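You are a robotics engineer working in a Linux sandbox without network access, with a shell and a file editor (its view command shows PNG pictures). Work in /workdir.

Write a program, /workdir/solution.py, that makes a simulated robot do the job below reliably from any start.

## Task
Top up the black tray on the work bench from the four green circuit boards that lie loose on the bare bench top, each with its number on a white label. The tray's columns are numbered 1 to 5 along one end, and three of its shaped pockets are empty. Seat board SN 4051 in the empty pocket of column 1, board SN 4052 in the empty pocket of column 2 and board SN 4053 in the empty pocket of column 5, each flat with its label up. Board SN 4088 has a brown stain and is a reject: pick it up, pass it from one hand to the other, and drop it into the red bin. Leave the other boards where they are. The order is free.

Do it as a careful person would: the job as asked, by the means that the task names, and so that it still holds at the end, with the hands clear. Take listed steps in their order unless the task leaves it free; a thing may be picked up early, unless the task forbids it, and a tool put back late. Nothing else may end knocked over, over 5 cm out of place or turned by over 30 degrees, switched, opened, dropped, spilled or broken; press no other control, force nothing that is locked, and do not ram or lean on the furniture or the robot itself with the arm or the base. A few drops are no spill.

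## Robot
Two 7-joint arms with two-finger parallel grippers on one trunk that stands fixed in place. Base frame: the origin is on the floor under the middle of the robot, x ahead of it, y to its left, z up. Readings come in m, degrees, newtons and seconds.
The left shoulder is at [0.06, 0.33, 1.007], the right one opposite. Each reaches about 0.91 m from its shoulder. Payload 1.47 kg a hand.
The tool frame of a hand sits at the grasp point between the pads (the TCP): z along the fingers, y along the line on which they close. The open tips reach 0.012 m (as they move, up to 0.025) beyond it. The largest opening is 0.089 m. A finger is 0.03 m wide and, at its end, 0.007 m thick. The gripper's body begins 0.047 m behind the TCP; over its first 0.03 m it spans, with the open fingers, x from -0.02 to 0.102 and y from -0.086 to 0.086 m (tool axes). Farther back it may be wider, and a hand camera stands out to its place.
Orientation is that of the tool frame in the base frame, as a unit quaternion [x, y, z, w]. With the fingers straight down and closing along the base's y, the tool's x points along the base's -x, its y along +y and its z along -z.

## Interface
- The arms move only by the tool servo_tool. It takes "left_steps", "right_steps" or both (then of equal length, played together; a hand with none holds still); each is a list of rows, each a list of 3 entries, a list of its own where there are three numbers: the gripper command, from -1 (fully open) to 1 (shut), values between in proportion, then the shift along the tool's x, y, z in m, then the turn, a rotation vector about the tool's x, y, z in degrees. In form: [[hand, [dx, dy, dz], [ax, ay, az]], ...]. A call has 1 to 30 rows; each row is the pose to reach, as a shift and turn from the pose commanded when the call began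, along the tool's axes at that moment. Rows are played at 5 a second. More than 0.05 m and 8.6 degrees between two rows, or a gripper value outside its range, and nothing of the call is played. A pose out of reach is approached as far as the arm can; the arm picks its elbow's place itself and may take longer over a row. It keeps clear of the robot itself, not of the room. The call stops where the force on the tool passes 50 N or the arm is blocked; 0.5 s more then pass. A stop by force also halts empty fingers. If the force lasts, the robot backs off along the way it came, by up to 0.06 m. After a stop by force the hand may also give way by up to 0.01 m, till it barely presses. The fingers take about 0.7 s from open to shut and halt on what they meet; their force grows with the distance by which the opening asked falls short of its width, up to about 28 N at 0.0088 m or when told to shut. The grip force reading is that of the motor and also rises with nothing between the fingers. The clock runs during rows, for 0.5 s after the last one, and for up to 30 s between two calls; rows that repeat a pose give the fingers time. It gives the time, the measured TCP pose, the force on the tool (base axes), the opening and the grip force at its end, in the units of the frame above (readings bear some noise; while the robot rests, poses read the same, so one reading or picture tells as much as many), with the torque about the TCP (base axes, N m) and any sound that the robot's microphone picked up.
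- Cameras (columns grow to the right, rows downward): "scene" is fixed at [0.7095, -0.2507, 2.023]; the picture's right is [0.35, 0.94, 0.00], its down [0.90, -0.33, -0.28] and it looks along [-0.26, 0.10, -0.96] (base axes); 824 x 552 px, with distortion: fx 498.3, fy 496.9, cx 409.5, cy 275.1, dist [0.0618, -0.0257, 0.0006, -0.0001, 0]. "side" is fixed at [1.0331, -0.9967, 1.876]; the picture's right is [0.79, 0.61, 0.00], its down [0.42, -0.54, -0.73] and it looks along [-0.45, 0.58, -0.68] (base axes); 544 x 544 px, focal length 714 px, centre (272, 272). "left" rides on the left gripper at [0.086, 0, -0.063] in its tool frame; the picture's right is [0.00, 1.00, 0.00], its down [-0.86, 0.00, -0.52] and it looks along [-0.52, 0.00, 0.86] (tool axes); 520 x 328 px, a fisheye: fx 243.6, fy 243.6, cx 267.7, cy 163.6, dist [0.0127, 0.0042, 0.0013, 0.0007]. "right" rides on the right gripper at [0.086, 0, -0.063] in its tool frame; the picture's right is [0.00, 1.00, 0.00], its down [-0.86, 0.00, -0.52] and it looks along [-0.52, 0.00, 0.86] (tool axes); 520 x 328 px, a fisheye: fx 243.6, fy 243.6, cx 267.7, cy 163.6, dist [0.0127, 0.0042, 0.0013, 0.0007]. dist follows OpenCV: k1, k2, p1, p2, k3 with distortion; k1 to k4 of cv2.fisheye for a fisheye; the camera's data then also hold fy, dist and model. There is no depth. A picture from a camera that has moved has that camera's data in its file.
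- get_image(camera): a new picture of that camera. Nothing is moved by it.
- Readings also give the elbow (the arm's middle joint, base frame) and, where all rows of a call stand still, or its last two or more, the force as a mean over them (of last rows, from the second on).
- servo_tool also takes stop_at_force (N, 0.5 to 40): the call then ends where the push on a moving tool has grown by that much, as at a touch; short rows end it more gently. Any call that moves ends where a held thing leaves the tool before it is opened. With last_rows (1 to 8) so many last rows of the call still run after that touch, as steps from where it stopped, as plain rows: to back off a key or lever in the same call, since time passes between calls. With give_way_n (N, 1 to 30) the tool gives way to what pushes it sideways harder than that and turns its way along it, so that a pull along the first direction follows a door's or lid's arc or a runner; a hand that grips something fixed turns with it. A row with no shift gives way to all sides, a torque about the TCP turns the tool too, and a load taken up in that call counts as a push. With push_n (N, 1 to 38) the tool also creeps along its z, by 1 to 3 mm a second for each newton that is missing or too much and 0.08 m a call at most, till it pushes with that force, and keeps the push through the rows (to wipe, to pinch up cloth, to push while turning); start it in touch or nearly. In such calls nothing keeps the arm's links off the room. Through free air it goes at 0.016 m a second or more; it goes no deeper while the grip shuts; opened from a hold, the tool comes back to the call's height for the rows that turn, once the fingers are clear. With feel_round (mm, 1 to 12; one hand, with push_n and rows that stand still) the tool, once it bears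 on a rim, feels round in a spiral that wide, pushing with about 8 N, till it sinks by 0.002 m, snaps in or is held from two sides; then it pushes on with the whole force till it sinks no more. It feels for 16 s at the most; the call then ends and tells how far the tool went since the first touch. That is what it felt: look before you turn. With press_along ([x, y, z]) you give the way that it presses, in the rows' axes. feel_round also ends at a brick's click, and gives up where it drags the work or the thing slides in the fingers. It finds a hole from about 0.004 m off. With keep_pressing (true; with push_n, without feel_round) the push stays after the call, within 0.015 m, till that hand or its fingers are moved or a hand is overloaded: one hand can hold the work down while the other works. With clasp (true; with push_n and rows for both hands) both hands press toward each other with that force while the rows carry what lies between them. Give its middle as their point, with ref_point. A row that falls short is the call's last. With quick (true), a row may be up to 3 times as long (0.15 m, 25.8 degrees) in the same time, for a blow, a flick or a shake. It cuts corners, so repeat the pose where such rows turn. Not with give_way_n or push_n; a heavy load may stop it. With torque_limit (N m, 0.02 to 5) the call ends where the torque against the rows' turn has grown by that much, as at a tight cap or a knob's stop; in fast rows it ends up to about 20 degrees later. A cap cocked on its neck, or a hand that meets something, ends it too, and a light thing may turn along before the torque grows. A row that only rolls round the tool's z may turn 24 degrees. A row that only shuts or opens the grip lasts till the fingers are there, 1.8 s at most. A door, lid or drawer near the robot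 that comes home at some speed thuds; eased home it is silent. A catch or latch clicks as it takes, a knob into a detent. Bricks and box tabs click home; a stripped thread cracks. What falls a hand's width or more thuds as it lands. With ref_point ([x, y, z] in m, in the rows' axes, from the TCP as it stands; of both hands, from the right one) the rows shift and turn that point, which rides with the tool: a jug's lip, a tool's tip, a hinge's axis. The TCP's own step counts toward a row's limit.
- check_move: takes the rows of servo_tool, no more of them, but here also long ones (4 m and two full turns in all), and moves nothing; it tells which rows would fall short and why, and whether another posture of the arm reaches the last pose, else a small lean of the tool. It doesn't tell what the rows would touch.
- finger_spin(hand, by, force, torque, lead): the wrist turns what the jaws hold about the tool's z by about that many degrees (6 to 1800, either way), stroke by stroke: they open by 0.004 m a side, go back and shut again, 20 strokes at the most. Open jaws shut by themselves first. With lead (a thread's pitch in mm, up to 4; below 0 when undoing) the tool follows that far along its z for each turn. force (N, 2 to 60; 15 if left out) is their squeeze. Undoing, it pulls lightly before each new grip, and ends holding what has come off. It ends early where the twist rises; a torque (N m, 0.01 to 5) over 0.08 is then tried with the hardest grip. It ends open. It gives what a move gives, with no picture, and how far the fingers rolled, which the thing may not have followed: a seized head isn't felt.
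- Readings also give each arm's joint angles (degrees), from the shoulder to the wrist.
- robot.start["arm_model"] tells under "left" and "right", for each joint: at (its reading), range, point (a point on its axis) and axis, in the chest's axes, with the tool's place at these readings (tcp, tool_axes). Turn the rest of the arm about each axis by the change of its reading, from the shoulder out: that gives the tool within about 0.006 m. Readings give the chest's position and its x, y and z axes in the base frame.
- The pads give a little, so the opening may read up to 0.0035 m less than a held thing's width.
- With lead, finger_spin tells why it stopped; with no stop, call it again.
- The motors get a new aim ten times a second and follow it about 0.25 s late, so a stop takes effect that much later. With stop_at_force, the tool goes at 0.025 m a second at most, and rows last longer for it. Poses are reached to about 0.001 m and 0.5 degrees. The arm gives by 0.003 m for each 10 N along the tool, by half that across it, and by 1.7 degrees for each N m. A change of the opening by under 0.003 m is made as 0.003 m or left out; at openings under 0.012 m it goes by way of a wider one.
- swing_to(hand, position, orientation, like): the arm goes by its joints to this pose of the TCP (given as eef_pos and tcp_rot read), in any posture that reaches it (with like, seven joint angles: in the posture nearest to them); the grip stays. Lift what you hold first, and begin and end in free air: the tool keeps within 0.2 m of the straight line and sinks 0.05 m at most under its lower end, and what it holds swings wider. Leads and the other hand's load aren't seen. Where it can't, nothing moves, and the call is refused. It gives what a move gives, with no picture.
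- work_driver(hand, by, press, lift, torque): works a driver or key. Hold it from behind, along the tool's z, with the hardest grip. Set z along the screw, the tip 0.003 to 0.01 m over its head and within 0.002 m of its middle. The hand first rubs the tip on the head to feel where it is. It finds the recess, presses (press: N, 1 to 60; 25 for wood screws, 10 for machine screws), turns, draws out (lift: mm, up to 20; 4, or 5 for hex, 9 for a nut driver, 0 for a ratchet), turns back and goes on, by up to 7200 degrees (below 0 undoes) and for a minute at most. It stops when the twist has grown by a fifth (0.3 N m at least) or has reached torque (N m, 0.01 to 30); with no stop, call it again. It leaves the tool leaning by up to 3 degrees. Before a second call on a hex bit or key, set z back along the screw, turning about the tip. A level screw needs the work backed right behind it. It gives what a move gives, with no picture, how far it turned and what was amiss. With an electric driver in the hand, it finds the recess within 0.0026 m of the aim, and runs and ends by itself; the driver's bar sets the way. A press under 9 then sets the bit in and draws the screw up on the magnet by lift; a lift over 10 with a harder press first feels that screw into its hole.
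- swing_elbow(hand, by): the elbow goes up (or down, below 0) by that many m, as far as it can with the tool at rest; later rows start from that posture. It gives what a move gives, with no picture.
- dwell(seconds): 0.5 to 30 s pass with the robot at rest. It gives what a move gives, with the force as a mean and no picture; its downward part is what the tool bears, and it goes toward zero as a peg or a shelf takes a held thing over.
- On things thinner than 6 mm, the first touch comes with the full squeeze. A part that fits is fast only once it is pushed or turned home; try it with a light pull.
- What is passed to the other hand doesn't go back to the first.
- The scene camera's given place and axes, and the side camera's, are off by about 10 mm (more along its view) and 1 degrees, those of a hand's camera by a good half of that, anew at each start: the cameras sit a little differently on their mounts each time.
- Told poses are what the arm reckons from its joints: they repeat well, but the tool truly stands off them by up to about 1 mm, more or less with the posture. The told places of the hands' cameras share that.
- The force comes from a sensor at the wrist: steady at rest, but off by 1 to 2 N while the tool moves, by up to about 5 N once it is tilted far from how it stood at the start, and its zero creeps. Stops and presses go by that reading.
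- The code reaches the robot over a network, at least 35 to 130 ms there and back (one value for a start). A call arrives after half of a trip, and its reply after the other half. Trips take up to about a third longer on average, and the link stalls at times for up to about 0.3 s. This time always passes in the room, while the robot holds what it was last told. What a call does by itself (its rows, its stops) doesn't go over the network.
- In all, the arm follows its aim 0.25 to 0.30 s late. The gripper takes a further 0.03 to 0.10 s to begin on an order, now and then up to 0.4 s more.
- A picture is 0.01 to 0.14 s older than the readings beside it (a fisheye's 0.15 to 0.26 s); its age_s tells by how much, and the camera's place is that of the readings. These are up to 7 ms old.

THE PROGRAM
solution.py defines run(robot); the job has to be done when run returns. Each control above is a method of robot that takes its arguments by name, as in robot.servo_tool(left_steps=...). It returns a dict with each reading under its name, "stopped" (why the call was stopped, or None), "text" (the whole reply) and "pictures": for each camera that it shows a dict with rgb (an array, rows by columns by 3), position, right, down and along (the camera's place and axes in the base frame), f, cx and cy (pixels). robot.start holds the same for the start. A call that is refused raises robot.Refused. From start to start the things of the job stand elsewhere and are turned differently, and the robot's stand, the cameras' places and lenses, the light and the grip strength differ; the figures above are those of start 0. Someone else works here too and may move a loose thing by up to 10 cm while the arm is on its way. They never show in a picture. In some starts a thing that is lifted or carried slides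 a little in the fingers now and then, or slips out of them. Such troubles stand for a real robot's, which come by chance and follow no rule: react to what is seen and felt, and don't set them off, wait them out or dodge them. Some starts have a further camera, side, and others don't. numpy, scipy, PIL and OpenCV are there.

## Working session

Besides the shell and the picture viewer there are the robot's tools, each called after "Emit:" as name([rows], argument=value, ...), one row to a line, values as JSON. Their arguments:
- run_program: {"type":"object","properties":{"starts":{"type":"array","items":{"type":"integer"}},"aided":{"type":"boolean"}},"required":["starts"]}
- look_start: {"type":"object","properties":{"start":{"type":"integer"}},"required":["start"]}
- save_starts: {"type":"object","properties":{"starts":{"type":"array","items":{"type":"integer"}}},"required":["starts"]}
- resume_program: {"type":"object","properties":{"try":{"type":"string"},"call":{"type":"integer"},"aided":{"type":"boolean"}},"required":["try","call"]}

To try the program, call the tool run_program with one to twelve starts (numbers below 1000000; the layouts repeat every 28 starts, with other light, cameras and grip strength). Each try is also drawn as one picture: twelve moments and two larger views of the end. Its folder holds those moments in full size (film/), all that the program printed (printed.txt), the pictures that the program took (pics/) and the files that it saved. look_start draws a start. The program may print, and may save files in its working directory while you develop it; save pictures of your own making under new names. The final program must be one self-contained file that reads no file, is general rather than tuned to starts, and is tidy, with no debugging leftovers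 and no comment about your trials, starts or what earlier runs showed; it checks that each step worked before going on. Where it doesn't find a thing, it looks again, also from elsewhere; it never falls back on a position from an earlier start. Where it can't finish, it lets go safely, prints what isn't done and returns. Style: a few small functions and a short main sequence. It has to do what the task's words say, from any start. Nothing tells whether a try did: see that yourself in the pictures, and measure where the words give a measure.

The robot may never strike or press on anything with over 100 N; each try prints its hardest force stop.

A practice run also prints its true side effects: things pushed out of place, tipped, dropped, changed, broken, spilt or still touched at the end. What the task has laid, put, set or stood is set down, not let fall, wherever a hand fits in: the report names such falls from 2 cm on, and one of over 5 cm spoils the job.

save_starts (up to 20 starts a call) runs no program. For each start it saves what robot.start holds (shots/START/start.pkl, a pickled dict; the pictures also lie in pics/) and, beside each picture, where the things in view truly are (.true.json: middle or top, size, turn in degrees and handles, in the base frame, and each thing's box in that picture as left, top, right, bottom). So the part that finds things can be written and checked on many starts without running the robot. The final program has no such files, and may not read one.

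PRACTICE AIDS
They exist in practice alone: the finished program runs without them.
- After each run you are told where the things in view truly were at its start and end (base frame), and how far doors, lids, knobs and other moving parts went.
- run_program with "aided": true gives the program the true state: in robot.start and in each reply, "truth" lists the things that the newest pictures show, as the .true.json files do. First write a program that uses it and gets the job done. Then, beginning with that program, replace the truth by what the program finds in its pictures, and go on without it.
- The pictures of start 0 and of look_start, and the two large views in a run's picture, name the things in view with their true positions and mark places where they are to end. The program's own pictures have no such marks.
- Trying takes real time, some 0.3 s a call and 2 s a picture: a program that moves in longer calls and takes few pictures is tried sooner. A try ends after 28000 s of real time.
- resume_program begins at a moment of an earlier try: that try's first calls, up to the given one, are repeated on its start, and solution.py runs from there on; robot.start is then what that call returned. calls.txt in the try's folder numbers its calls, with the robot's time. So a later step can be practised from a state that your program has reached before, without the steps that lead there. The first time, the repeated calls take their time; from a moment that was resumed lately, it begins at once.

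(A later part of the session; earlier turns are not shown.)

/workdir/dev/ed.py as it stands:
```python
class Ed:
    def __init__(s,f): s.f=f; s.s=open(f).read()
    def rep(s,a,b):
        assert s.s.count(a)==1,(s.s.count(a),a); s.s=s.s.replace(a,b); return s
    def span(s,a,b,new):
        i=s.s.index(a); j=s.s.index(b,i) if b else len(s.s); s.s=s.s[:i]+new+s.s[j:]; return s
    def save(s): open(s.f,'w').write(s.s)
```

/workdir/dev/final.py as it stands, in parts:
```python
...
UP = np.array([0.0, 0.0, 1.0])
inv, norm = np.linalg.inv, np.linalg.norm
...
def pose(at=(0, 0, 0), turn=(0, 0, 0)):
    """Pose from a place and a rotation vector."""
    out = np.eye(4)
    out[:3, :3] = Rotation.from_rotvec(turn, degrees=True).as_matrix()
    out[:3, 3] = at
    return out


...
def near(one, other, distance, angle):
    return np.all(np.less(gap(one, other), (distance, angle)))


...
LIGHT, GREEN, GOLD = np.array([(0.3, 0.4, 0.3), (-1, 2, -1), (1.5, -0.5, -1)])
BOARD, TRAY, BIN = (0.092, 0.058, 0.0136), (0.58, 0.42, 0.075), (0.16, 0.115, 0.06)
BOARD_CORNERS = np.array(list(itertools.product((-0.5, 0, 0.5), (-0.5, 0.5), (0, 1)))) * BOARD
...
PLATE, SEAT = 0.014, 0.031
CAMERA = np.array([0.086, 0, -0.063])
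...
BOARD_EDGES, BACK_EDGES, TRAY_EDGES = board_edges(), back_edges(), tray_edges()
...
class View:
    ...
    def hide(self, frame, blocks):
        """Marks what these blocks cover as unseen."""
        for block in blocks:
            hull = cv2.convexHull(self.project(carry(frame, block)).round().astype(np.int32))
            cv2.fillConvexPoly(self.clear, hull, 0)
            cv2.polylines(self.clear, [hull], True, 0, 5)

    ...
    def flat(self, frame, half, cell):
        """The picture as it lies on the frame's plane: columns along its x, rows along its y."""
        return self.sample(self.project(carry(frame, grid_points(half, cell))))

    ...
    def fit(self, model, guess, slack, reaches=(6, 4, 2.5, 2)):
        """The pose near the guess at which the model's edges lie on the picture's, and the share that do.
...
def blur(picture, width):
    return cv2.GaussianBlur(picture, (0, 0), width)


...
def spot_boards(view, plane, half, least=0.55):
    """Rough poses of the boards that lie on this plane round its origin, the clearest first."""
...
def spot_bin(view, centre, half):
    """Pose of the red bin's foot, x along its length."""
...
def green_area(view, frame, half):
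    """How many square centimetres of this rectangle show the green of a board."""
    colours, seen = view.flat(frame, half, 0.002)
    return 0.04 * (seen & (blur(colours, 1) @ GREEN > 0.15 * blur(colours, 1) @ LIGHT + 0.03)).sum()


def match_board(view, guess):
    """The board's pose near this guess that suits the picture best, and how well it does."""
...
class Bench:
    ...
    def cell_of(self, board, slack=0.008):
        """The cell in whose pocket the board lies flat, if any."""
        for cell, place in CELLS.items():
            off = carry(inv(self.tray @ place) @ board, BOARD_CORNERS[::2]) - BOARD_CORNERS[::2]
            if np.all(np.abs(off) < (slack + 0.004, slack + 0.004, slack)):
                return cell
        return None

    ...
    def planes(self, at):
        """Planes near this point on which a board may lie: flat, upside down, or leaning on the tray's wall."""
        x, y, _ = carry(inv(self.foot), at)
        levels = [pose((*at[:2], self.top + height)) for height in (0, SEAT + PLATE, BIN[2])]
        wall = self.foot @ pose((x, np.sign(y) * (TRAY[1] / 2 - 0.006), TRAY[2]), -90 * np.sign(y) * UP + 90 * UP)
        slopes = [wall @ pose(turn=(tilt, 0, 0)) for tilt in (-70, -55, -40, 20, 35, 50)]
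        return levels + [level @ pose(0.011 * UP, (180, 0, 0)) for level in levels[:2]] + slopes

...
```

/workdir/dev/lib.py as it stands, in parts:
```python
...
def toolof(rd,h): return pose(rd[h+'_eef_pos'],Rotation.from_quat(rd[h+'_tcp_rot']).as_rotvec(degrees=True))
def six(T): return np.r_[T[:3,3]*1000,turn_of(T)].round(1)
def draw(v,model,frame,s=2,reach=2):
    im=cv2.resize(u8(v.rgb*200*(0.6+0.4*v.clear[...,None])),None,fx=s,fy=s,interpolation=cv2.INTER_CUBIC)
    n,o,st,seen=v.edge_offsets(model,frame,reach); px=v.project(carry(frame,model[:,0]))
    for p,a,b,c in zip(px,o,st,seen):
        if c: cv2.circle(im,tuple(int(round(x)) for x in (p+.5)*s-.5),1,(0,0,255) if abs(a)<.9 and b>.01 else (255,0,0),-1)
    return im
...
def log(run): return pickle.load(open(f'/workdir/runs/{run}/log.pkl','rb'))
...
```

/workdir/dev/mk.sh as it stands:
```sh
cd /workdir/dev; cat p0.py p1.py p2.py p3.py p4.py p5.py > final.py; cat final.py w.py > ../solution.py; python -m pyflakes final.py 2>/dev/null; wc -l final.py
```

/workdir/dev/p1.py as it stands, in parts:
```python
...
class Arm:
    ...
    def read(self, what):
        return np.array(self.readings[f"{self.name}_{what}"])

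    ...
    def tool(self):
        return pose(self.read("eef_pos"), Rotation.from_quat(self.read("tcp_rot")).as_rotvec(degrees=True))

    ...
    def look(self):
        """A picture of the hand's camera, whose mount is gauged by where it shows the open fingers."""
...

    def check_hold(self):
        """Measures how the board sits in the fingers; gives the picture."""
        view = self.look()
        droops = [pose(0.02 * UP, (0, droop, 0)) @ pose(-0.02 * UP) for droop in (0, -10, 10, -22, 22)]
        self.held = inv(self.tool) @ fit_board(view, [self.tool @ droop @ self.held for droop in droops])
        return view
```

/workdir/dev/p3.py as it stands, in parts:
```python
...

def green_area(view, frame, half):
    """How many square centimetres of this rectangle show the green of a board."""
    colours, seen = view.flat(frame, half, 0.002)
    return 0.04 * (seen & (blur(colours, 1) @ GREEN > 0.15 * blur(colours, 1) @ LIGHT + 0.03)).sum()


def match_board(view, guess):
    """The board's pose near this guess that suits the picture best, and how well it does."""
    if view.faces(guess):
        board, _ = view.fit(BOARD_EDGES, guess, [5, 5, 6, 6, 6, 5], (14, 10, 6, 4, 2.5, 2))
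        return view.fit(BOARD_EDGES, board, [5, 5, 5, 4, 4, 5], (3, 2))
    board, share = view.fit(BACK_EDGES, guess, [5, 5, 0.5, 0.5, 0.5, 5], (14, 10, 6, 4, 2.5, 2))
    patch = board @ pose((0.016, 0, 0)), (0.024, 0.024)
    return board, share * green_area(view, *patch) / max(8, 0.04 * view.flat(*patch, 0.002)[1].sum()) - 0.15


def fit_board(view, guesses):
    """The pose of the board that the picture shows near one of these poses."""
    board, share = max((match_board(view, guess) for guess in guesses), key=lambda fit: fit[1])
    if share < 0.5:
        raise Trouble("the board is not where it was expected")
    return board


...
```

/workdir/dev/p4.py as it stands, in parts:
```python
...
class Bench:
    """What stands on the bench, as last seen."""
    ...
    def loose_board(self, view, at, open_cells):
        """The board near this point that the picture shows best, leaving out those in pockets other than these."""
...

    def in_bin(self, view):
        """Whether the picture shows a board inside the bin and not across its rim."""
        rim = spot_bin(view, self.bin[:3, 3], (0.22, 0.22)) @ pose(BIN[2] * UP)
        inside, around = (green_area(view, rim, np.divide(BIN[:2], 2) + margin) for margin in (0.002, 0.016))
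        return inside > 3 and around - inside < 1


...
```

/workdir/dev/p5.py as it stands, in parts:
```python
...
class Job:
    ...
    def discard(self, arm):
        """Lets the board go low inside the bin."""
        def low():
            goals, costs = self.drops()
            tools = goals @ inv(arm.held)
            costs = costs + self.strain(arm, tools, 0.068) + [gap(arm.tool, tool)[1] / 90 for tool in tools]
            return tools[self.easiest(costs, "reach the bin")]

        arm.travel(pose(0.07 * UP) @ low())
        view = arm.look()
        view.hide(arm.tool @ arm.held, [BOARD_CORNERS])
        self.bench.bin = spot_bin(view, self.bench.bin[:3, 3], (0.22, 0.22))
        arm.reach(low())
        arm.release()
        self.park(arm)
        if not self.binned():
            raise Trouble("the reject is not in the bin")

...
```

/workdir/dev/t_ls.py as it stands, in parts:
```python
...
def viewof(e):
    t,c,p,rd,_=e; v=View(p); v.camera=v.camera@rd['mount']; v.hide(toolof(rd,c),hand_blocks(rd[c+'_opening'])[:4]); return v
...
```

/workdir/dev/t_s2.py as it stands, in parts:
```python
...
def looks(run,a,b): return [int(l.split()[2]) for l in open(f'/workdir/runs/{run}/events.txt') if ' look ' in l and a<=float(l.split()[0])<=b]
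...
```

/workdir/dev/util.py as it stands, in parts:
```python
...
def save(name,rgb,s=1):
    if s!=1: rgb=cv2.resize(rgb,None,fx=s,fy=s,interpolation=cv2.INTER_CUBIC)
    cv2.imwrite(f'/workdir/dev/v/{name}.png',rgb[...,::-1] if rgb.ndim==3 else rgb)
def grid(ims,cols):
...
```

View /workdir/runs/027_start325/film.png

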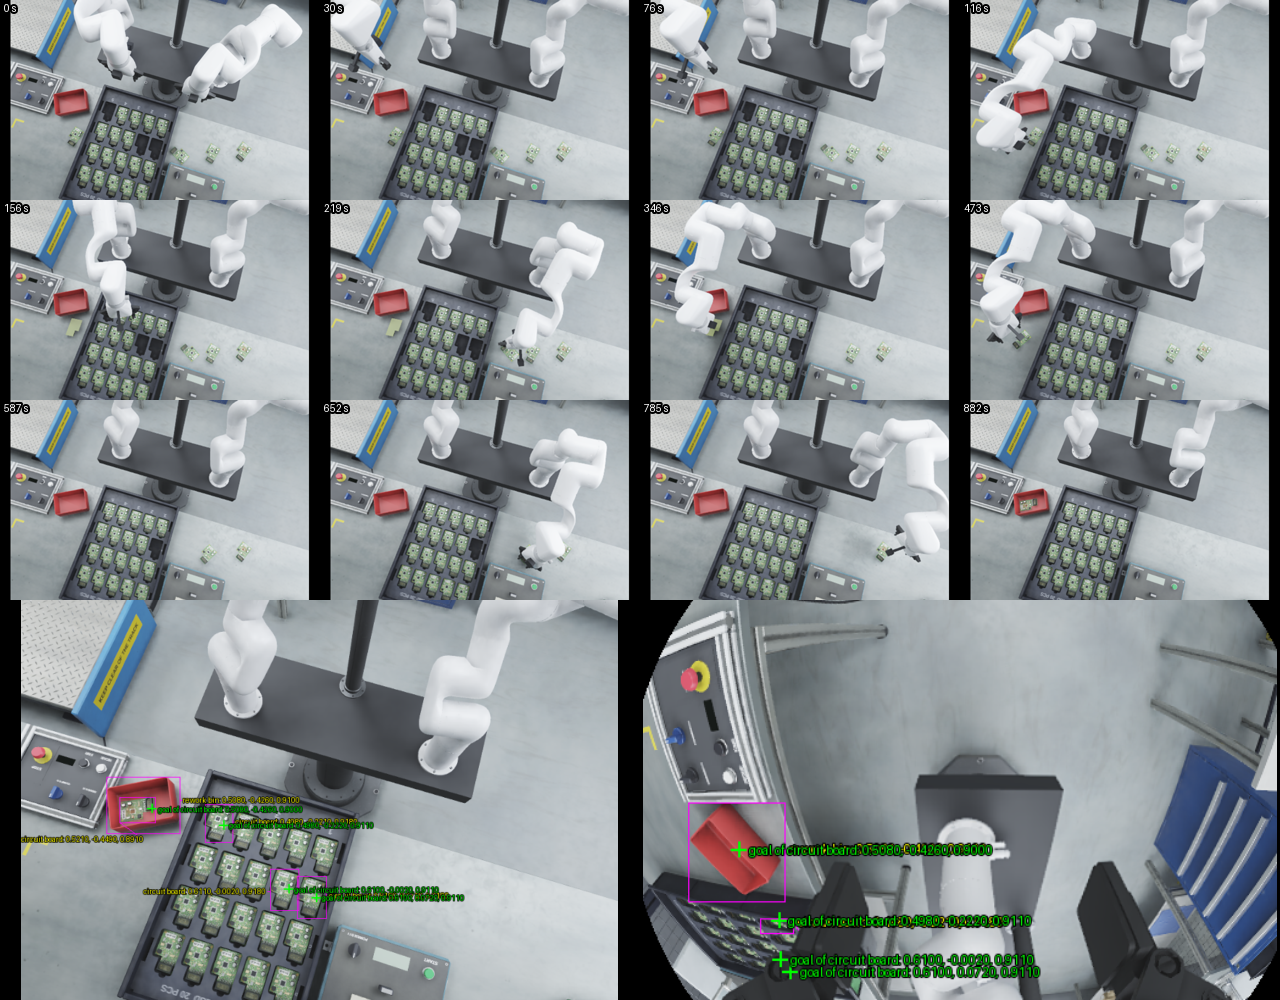

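```bash
cd /workdir/dev && cat t_s2.py t_ls.py util.py | cut -c1-200; cat > t_a.py <<'E'
from t_s2 import *
ims=[]
for run,t in (('027_start325',174.3),('027_start325',299.5),('027_start325',346.2),('027_start325',397),('027_start327',453.4),('027_start327',515.8)):
    L=log(run); ks=looks(run,t-1.5,t+.5); e=L[ks[-1]]; print(run,t,ks,e[0]); ims.append(e[2]['rgb'])
save(grid(ims,2))
E
python t_a.py
```

```text
from t_ls import *
def looks(run,a,b): return [int(l.split()[2]) for l in open(f'/workdir/runs/{run}/events.txt') if ' look ' in l and a<=float(l.split()[0])<=b]
if __name__=='__main__':
  ims=[]
  for run,ts in (('014_start16',(186.3,188.1,573.4,575.6)),('014_start3',(255.8,257.8,260.5)),('014_start20',(285.4,374.2))):
    L=log(run)
    for t in ts:
        i=looks(run,t-.01,t+.01)[0]; v=viewof(L[i]); rd=L[i][3]; tool=toolof(rd,L[i][1])
        if rd['held'] is not None: print(run,i,t,'board',six(tool@rd['held']),'tray',six(rd['tray']),'mount',six(rd['mount']))
        im=L[i][2]['rgb'].copy(); cv2.putText(im,f'{run[4:]} {i}',(5,20),0,.6,(255,255,0),2); ims.append(im)
  save('g',grid(ims,3))
from lib import *
import sys,re
def viewof(e):
    t,c,p,rd,_=e; v=View(p); v.camera=v.camera@rd['mount']; v.hide(toolof(rd,c),hand_blocks(rd[c+'_opening'])[:4]); return v
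def ncc(view,board):
    cell=0.0015; green,light,cover=board_templates(cell,360,view.faces(board)); rim=len(cover[0])//2
    colours,seen=view.flat(board@pose(PCB*UP),(rim*cell,)*2,cell/2); colours=blur(colours*seen[...,None],1)[::2,::2]
    g=colours@GREEN/(blur(colours@LIGHT,6)+.1); l=colours@LIGHT
    return likeness([g],green,[cv2.dilate(cover[0],np.ones((9,9)))])[0,0], likeness([l],light,cover**4)[0,0]
if __name__=='__main__':
  run=sys.argv[1]; L=log(run); E=open(f'/workdir/runs/{run}/events.txt').read().split('\n')
  b=Bench(); b.pockets={'4051':(1,1),'4052':(1,2),'4053':(0,5)}
  for k,l in enumerate(E):
    if ' loose ' not in l: continue
    i=int(E[k-1].split()[2])
    if i>int(sys.argv[2]): break
    at=np.array(re.findall(r'-?\d+\.',l.split('loose')[1].split(']')[0]),float)/1000
    v=viewof(L[i]); b.tray=L[i][3]['tray']; print(i,at)
    fits=[(match_board(v,g),j) for j,p in enumerate(b.planes(at)) if v.faces(p)==(p[2,2]>0) for g in spot_boards(v,p,(.14,.14),.4)]
    for (B,s),j in sorted(fits,key=lambda f:-f[0][1]):
        if s>.45: print('   ',j,six(B),round(s,2),np.round(ncc(v,B),2),b.cell_of(B))
import pickle, json, numpy as np, cv2, glob, os
def start(n): return pickle.load(open(f'/workdir/shots/{n}/start.pkl','rb'))
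def truth(n):
    out=[]
    for f in glob.glob(f'/workdir/shots/{n}/pics/*.true.json'):
        for t in json.load(open(f))['things']:
            t=dict(t); t.pop('box',None)
            if t not in out: out.append(t)
    return out
def save(name,rgb,s=1):
    if s!=1: rgb=cv2.resize(rgb,None,fx=s,fy=s,interpolation=cv2.INTER_CUBIC)
    cv2.imwrite(f'/workdir/dev/v/{name}.png',rgb[...,::-1] if rgb.ndim==3 else rgb)
def grid(ims,cols):
    h=max(i.shape[0] for i in ims); w=max(i.shape[1] for i in ims)
    rows=(len(ims)+cols-1)//cols
    g=np.zeros((rows*h,cols*w,3),np.uint8)
    for k,i in enumerate(ims):
        if i.ndim==2: i=np.dstack([i]*3)
        g[k//cols*h:k//cols*h+i.shape[0],k%cols*w:k%cols*w+i.shape[1]]=i
    return g
027_start325 174.3 [16] hover
027_start325 299.5 [27] hover
027_start325 346.2 [31] hover
027_start325 397 [35] hover
027_start327 453.4 [36] check_hold
027_start327 515.8 [44] discardTraceback (most recent call last):
  File "/workdir/dev/t_a.py", line 5, in <module>
    save(grid(ims,2))
    ~~~~^^^^^^^^^^^^^
TypeError: save() missing 1 required positional argument: 'rgb'
```

```bash
cd /workdir/dev && sed -i "s/save(grid/save('g',grid/" t_a.py && python t_a.py >/dev/null
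```

```text
(no output)
```

View /workdir/dev/v/g.png

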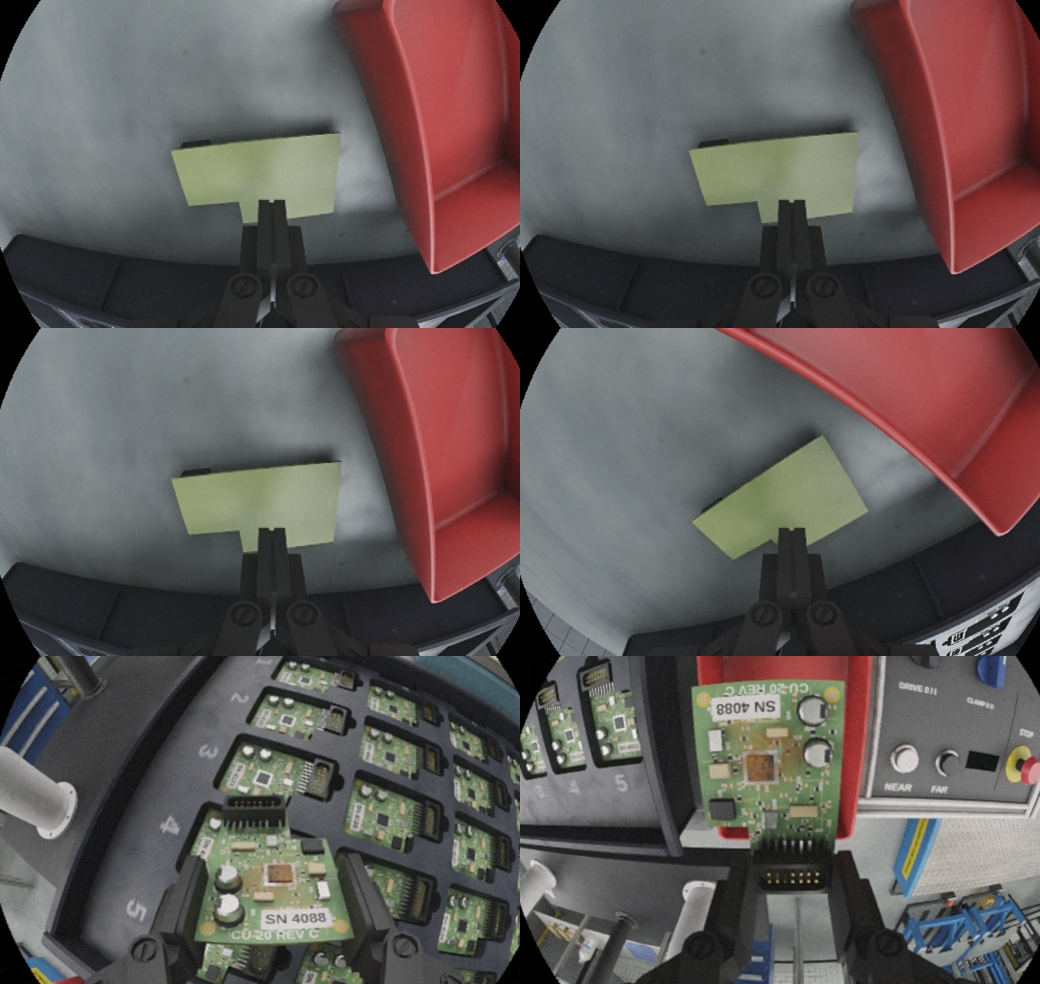

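```bash
cd /workdir/dev && cat > t_b.py <<'E'
from t_s2 import *
L=log('027_start325')
g=pose(np.array([628.8,-371.6,893.3])/1000,(6.5,-179.9,0))
for i in (16,27,31,35):
    v=viewof(L[i]); b,s=v.fit(BACK_EDGES,g,[5,5,.5,.5,.5,5],(14,10,6,4,2.5,2)); patch=b@pose((.016,0,0)),(.024,.024)
    c,seen=v.flat(*patch,.002); r=(blur(c,1)@GREEN)/(blur(c,1)@LIGHT)
    print(i,six(b),round(s,2),green_area(v,*patch),.04*seen.sum(),np.percentile(r[seen],[10,50,90]),np.percentile((c@LIGHT)[seen],[10,50,90]),match_board(v,g)[1])
L=log('027_start327'); e=L[36]; v=viewof(e); tool=toolof(e[3],'right'); held=e[3]['held']
for d in (0,-10,10,-22,22,-35,35):
    gs=tool@pose(0.02*UP,(0,d,0))@pose(-0.02*UP)@held; b,s=match_board(v,gs); print(d,six(inv(tool@held)@b),round(s,2))
b,s=match_board(v,tool@held)
save('g',grid([draw(v,BOARD_EDGES,tool@held,3)[400:,400:1150],draw(v,BOARD_EDGES,b,3)[400:,400:1150]],2))
print(six(e[3]['mount']), e[3]['right_opening'])
E
python t_b.py; cat > t_c.py <<'E'
from t_s2 import *
for f in sorted(glob.glob('/workdir/runs/02[0237]_*/log.pkl')):
    L=pickle.load(open(f,'rb')); run=f.split('/')[-2]
    ds=[i for i,e in enumerate(L) if e[0]=='discard']; bs=[i for i,e in enumerate(L) if e[3] and 'binned' in e[3]['who'][:2]]
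    if not ds or not bs: continue
    e=L[bs[-1]]; c=(toolof(e[3],e[1])@np.r_[CAMERA+.2*np.array([-.326,0,.946]),1])[:3]; c[2]=e[3]['tray'][2,3]-SEAT
    ref=spot_bin(viewof(e),c,(.22,.22))
    for i in ds:
        e=L[i]; v=viewof(e); v.hide(toolof(e[3],e[1])@e[3]['held'],[BOARD_CORNERS])
        try: d=six(inv(ref)@spot_bin(v,c,(.22,.22)))[[0,1,5]]
        except Trouble: d='hidden'
        print(run,i,e[3][e[1]+'_opening'],d)
E
python t_c.py
```

```text
16 [ 626.9 -372.2  892.9   -6.5  179.7    0.3] 0.97 6.72 19.72 [0.1488 0.1698 0.295 ] [0.9807 1.0925 1.1366] 0.1810344827586207
27 [ 626.7 -372.6  893.1   -6.6  179.7   -0. ] 0.83 7.84 19.96 [0.1529 0.1727 0.2987] [0.9897 1.1033 1.1428] 0.1763992774280956
31 [ 626.8 -372.1  892.8   -6.8  179.8    0.3] 0.99 6.68 19.64 [0.1479 0.169  0.3001] [0.9822 1.0951 1.1405] 0.18526331102705848
35 [ 626.2 -371.2  892.7    6.5 -179.7    0.2] 1.0 20.92 20.92 [0.2178 0.2768 0.3835] [0.8881 1.0036 1.0315] 0.85
0 [0.4 0.6 1.4 0.1 2.4 0.3] 0.46
-10 [ 1.6  0.3  2.3 -0.9  1.1  0.9] 0.45
10 [ 0.9  0.4  1.8 -0.4  2.   0.6] 0.44
-22 [  8.8  -0.4   4.4  -1.9 -25.1  -0.6] 0.34
22 [ 1.3  0.3  2.1 -0.6  1.6  0.8] 0.48
-35 [  7.6   0.2   2.6   0.1 -25.   -1.3] 0.41
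35 [ 1.3  0.3  2.1 -0.3  1.9  0.8] 0.44
[-1.5  4.4 12.3 -0.  -0.2  0.5] 0.058
020_start197 41 0.058 [-0.1  3.   4. ]
020_start198 24 0.0581 [0. 0. 0.]
020_start199 53 0.0581 [ 0. -0.  4.]
020_start200 31 0.058 [3. 0. 0.]
020_start201 31 0.058 [-2.1  3.7 -4. ]
020_start202 69 0.058 [-3.  3.  0.]
020_start203 35 0.0579 [3. 3. 0.]
020_start204 35 0.0579 [ 2.6 -3.4  0. ]
020_start207 17 0.0581 [0. 0. 0.]
020_start209 31 0.058 [3. 0. 0.]
020_start210 31 0.0581 [2.9 0.6 4. ]
020_start212 31 0.058 [0. 0. 0.]
022_start301 31 0.058 [-0.  0.  4.]
022_start302 33 0.058 [3. 0. 0.]
022_start303 34 0.0579 [ 0.  0. -0.]
022_start304 34 0.058 [-2.7  1.2 -0. ]
022_start305 44 0.058 [-3.   0.4  0. ]
022_start306 35 0.058 [ 0. -3.  0.]
022_start307 43 0.058 [ 0.2  3.  -4. ]
022_start308 34 0.058 [3. 0. 0.]
022_start309 46 0.0579 [ 0.  0. -0.]
022_start310 24 0.058 [3. 0. 0.]
022_start311 59 0.058 [-0.  0.  4.]
022_start312 56 0.058 [0. 0. 0.]
023_start313 29 0.0581 [ 0.8  2.9 -4. ]
023_start314 15 0.058 [3. 0. 0.]
023_start315 41 0.0579 [3. 0. 0.]
023_start316 42 0.058 [0. 0. 0.]
023_start317 31 0.0581 [3. 0. 0.]
023_start318 31 0.0581 [ 1.4 -4.   0. ]
023_start319 20 0.058 [-0.  0. -0.]
023_start320 35 0.0581 [0. 0. 0.]
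023_start321 33 0.0581 [0. 0. 0.]
023_start322 35 0.0579 [2.9 0.6 4. ]
023_start323 31 0.058 [3. 0. 0.]
023_start324 34 0.058 [-0.  0.  0.]
027_start319 24 0.058 [-0.  0. -0.]
027_start323 44 0.058 [3. 0. 0.]
027_start325 74 0.0579 [ 2.6 -1.5 -0. ]
027_start326 31 0.058 [0. 0. 0.]
027_start327 44 0.0348 hidden
027_start327 52 0.0167 [0. 3. 0.]
027_start328 32 0.058 [-0.  0. -0.]
027_start329 40 0.0579 [ 2.3 -1.9  0. ]
027_start330 31 0.058 [3. 0. 0.]
027_start331 37 0.0579 [ 0.2 -3.  -0. ]
027_start332 70 0.058 [ 0.  0. -0.]
027_start333 35 0.0581 [-3.   0.4  0. ]
027_start334 33 0.0581 [0. 0. 0.]
```

View /workdir/dev/v/g.png

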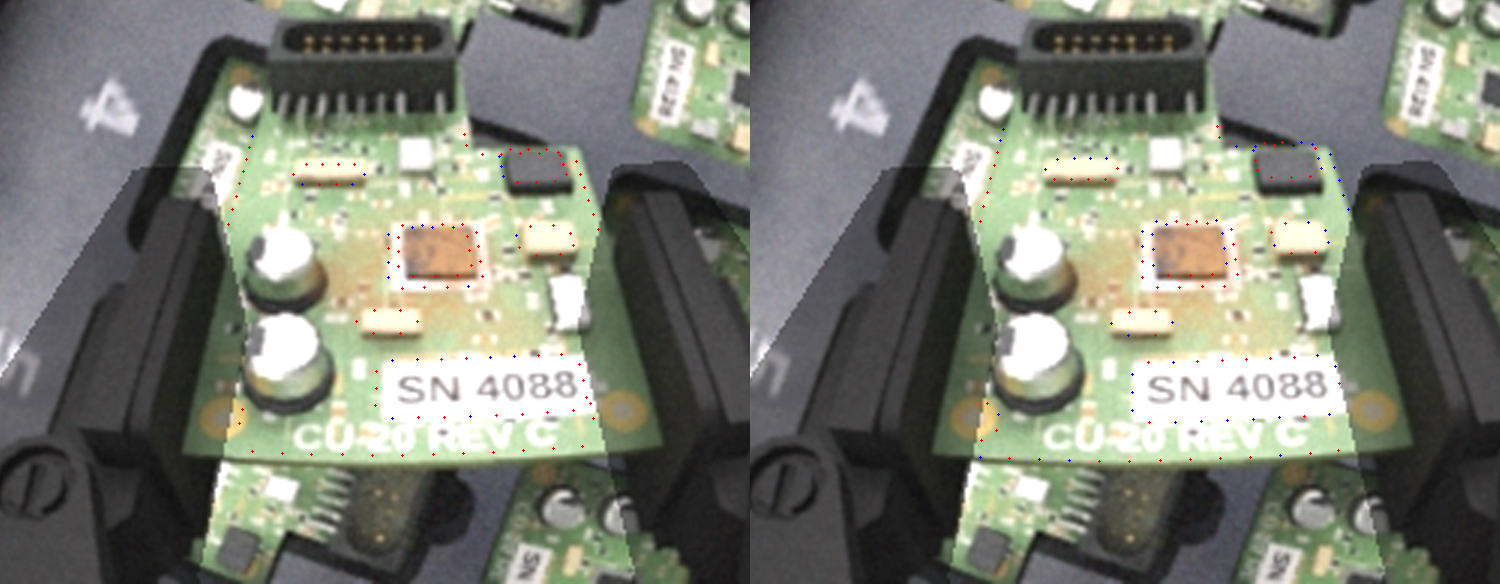

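```bash
cd /workdir/dev && cat > t_d.py <<'E'
from t_s2 import *
good={};bad={};vis=[]
for f in sorted(glob.glob('/workdir/runs/02[0237]_*/log.pkl')):
    L=pickle.load(open(f,'rb')); run=f.split('/')[-2]
    for i,e in enumerate(L):
        if e[0]=='check_hold':
            v=viewof(e); tool=toolof(e[3],e[1]); held=e[3]['held']; k=round(e[3][e[1]+'_opening']/.02)
            fits=[match_board(v,tool@pose(0.02*UP,(0,d,0))@pose(-0.02*UP)@held) for d in (0,-10,10,-22,22)]
            b,s=max(fits,key=lambda f:f[1]); good.setdefault(k,[]).append(s)
            if s<.52: print(run,i,k,round(s,2),six(inv(tool@held)@b))
            bad.setdefault(k,[]).extend(s for o,s in fits if not near(o,b,.004,6))
        if e[0]=='discard':
            v=viewof(e); v.hide(toolof(e[3],e[1])@e[3]['held'],[BOARD_CORNERS])
            bs=[x for x in L if x[3] and 'binned' in x[3]['who'][:2]]
            if not bs: continue
            x=bs[-1]; c=(toolof(x[3],x[1])@np.r_[CAMERA+.2*np.array([-.326,0,.946]),1])[:3]; c[2]=x[3]['tray'][2,3]-SEAT
            ref=spot_bin(viewof(x),c,(.22,.22)); vis.append(round(v.flat(ref@pose(BIN[2]*UP),np.divide(BIN[:2],2),.01)[1].mean(),2))
for k in good: print(k,len(good[k]),np.percentile(good[k],[0,2,10,50,90]),'wrong',len(bad[k]),np.percentile(bad[k],[50,90,98,100]))
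print(vis)
E
python t_d.py | sed 's/np.float64//g'
```

```text
023_start324 10 2 0.51 [-0.  -0.  -0.1 -0.1 -0.3  0.1]
027_start323 43 3 0.51 [ 0.6  2.5  0.1  1.2  0.6 -0.1]
027_start327 36 3 0.48 [ 1.3  0.3  2.1 -0.6  1.6  0.8]
027_start332 69 3 0.51 [ 1.4 -0.5 -0.3 -1.7  1.6  1. ]
1 257 [0.5585 0.5735 0.6094 0.7143 0.816 ] wrong 117 [0.355  0.4458 0.4892 0.4931]
2 313 [0.5101 0.5518 0.5994 0.6694 0.7626] wrong 446 [0.2746 0.4638 0.5883 0.8394]
3 48 [0.4814 0.5053 0.5243 0.5898 0.6399] wrong 34 [0.3739 0.4291 0.4718 0.4915]
[(0.38), (0.38), (0.38), (0.39), (0.38), (0.44), (0.37), (0.38), (0.44), (0.38), (0.43), (0.38), (0.37), (0.38), (0.38), (0.38), (0.43), (0.39), (0.4), (0.36), (0.37), (0.38), (0.38), (0.38), (0.37), (0.37), (0.39), (0.44), (0.37), (0.37), (0.39), (0.38), (0.42), (0.43), (0.38), (0.37), (0.39), (0.38), (0.38), (0.39), (0.23), (0.51), (0.38), (0.39), (0.38), (0.36), (0.35), (0.42), (0.37)]
```

```bash
cd /workdir && cp -r dev/p?.py /tmp/ && mkdir -p dev/old8 && cp dev/p?.py dev/old8/ && python - <<'E'
import sys; sys.path.insert(0,'dev')
from ed import Ed
e=Ed('dev/p3.py')
e.span('def green_area','def match_board','''def green_area(view, frame, half, least=0.15):
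    """How many square centimetres of this rectangle are at least this green."""
    colours, seen = view.flat(frame, half, 0.002)
    return 0.04 * (seen & (blur(colours, 1) @ GREEN > least * blur(colours, 1) @ LIGHT + 0.03)).sum()


''')
e.rep("green_area(view, *patch) / max","green_area(view, *patch, 0.07) / max")
e.rep("def fit_board(view, guesses):","def fit_board(view, guesses, least=0.5):")
e.rep("    if share < 0.5:\n","    if share < least:\n")
e.save()
e=Ed('dev/p1.py')
e.span('    def check_hold(self):',None,'''    def check_hold(self):
        """Measures how the board sits in the fingers, which hide more of it if they hold its edges; gives the view."""
        view = self.look()
        droops = [pose(0.02 * UP, (0, droop, 0)) @ pose(-0.02 * UP) for droop in (0, -10, 10, -22, 22)]
        least = 0.4 if self.read("opening") > BOARD[1] - 0.004 else 0.5
        self.held = inv(self.tool) @ fit_board(view, [self.tool @ droop @ self.held for droop in droops], least)
        return view
''')
e.save()
e=Ed('dev/p4.py')
e.rep('''    def in_bin(self, view):
        """Whether the picture shows a board inside the bin and not across its rim."""
        rim = spot_bin(view, self.bin[:3, 3], (0.22, 0.22)) @ pose(BIN[2] * UP)
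''','''    def refit_bin(self, view):
        """Measures the bin anew, unless its place is mostly hidden."""
        if view.flat(self.bin @ pose(BIN[2] * UP), np.divide(BIN[:2], 2), 0.01)[1].mean() > 0.3:
            self.bin = spot_bin(view, self.bin[:3, 3], (0.22, 0.22))

    def in_bin(self, view):
        """Whether the picture shows a board inside the bin and not across its rim."""
        self.refit_bin(view)
        rim = self.bin @ pose(BIN[2] * UP)
''')
e.save()
e=Ed('dev/p5.py')
e.rep("        self.bench.bin = spot_bin(view, self.bench.bin[:3, 3], (0.22, 0.22))\n","        self.bench.refit_bin(view)\n")
e.save()
E
cd dev && sh mk.sh && cat > t_e.py <<'E'
from t_s2 import *
from multiprocessing import Pool
new_area=green_area
def old_area(view,frame,half,least=.15): return new_area(view,frame,half,.15)
import lib
def one(f):
    L=pickle.load(open(f,'rb')); run=f.split('/')[-2]; E=open(f'/workdir/runs/{run}/events.txt').read().split('\n'); out=[]; n=0
    b=Bench(); b.pockets={'4051':(1,1),'4052':(1,2),'4053':(0,5)}
    for k,l in enumerate(E):
        if ' loose ' not in l: continue
        i=int(E[k-1].split()[2]); at=np.array(re.findall(r'-?\d+\.',l.split('loose')[1].split(']')[0]),float)/1000
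        v=viewof(L[i]); b.tray=L[i][3]['tray']; r=[]
        for a in (old_area,new_area):
            lib.green_area=a; r.append(b.loose_board(v,at,list(b.pockets.values())))
        n+=1
        if (r[0] is None)!=(r[1] is None) or (r[0] is not None and not near(r[0],r[1],.004,5)): out.append((run,i,[None if x is None else six(x) for x in r]))
    return n,out
if __name__=='__main__':
    with Pool(4) as p: R=p.map(one,sorted(glob.glob('/workdir/runs/02[0237]_*/log.pkl')+glob.glob('/workdir/runs/01[56]_*/log.pkl')))
    print(sum(r[0] for r in R)); [print(o) for r in R for o in r[1]]
E
nproc; OMP_NUM_THREADS=1 OPENBLAS_NUM_THREADS=1 timeout 570 python t_e.py
```

```text
1266 final.py
2
```

```bash
cd /workdir/dev && pkill -f t_e.py; sed -i 's/Pool(4)/Pool(2)/' t_e.py && python - <<'E'
s=open('t_e.py').read()
s=s.replace("""        for a in (old_area,new_area):
            lib.green_area=a; r.append(b.loose_board(v,at,list(b.pockets.values())))
        n+=1
        if (r[0] is None)!=(r[1] is None) or (r[0] is not None and not near(r[0],r[1],.004,5)): out.append((run,i,[None if x is None else six(x) for x in r]))
""","""        for p in b.planes(at)[3:5]:
            for g in spot_boards(v,p,(.14,.14),.4):
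                lib.green_area=new_area; B,s=match_board(v,g)
                if s>.45:
                    lib.green_area=old_area; print(run,i,six(B),'new',round(s,2),'old',round(match_board(v,g)[1],2),b.cell_of(B),flush=True)
        n+=1
""").replace("+glob.glob('/workdir/runs/01[56]_*/log.pkl')","")
open('t_e.py','w').write(s)
E
OMP_NUM_THREADS=1 OPENBLAS_NUM_THREADS=1 timeout 560 python t_e.py > /tmp/t_e.txt; wc -l /tmp/t_e.txt; cut -c1-130 /tmp/t_e.txt | head -70
```

```text
33 /tmp/t_e.txt
020_start202 21 [ 764.3 -487.8  892.5 -149.2  100.3    0.4] new 0.78 old 0.78 None
020_start202 25 [ 765.7 -490.   892.7 -149.2  100.5   -0.1] new 0.81 old 0.81 None
020_start202 29 [ 765.6 -489.8  892.1 -149.2  100.5    0.1] new 0.8 old 0.8 None
020_start202 33 [ 765.3 -490.8  891.5 -149.1  100.8    0. ] new 0.8 old 0.8 None
020_start202 37 [ 765.2 -490.   891.5 -149.1  100.7    0. ] new 0.84 old 0.84 None
020_start202 41 [ 765.8 -490.1  891.9 -149.2  100.5    0. ] new 0.79 old 0.79 None
020_start202 45 [ 765.6 -490.5  891.2  149.2 -100.6    0. ] new 0.8 old 0.8 None
020_start202 49 [ 766.7 -491.1  891.7 -149.1  100.7    0. ] new 0.79 old 0.79 None
020_start202 53 [ 766.1 -490.   892.3 -149.2  100.7   -0. ] new 0.8 old 0.8 None
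020_start202 71 [ 766.6 -491.6  892.9 -149.1  100.8    0. ] new 0.83 old 0.83 None
020_start202 76 [ 766.1 -489.7  891.6  149.1 -100.8   -0. ] new 0.79 old 0.79 None
020_start202 88 [ 766.7 -490.6  893.9 -149.4  100.4    0.1] new 0.83 old 0.83 None
020_start202 93 [ 766.7 -491.5  891.2  149.1 -100.9    0.1] new 0.79 old 0.79 None
020_start202 98 [ 766.5 -489.9  891.6 -149.2  100.6   -0.1] new 0.8 old 0.8 None
020_start202 103 [ 766.8 -490.7  891.1 -149.2  100.7   -0.3] new 0.79 old 0.79 None
020_start202 107 [ 766.5 -490.2  892.  -149.1  100.8    0. ] new 0.81 old 0.81 None
020_start202 111 [ 766.6 -490.1  891.8 -149.   100.9    0. ] new 0.81 old 0.81 None
020_start202 116 [ 766.5 -490.   891.6 -149.   100.8    0.1] new 0.85 old 0.85 None
020_start202 121 [ 766.4 -490.1  891.7 -149.1  100.8   -0. ] new 0.8 old 0.8 None
020_start202 126 [ 766.8 -491.3  891.2 -149.   100.9   -0.2] new 0.79 old 0.79 None
020_start202 130 [ 766.6 -491.5  891.5 -148.9  101.     0. ] new 0.83 old 0.83 None
020_start202 135 [ 766.4 -491.1  892.  -149.2  100.5   -0.1] new 0.79 old 0.79 None
020_start202 140 [ 765.4 -491.1  891.9 -149.1  100.7   -0.1] new 0.81 old 0.81 None
020_start202 144 [ 765.6 -490.7  891.6 -149.1  100.4   -0.3] new 0.79 old 0.79 None
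027_start325 14 [ 628.2 -369.1  893.1   -6.2  179.8   -0.1] new 0.78 old 0.46 None
027_start325 15 [ 628.8 -371.6  893.3    6.5 -179.9    0. ] new 0.79 old 0.79 None
027_start325 26 [ 628.3 -370.4  891.7    6.1 -179.8    0.2] new 0.79 old 0.79 None
027_start325 30 [ 628.7 -371.1  892.2   -6.8  179.7   -0. ] new 0.79 old 0.79 None
027_start325 34 [ 629.  -372.1  892.9   -6.3  179.6    0.1] new 0.79 old 0.79 None
027_start325 36 [ 660.4 -403.7  892.8   -5.7  179.6   -0. ] new 0.79 old 0.79 None
027_start325 38 [ 704.8 -403.1  893.1  -41.2 -175.2   -0.1] new 0.79 old 0.79 None
027_start332 16 [700.7  67.8 936.9 128.3 126.2  -0. ] new 0.47 old 0.35 None
379
```

```bash
cd /workdir; sh dev/mk.sh
```

```text
1266 final.py
```

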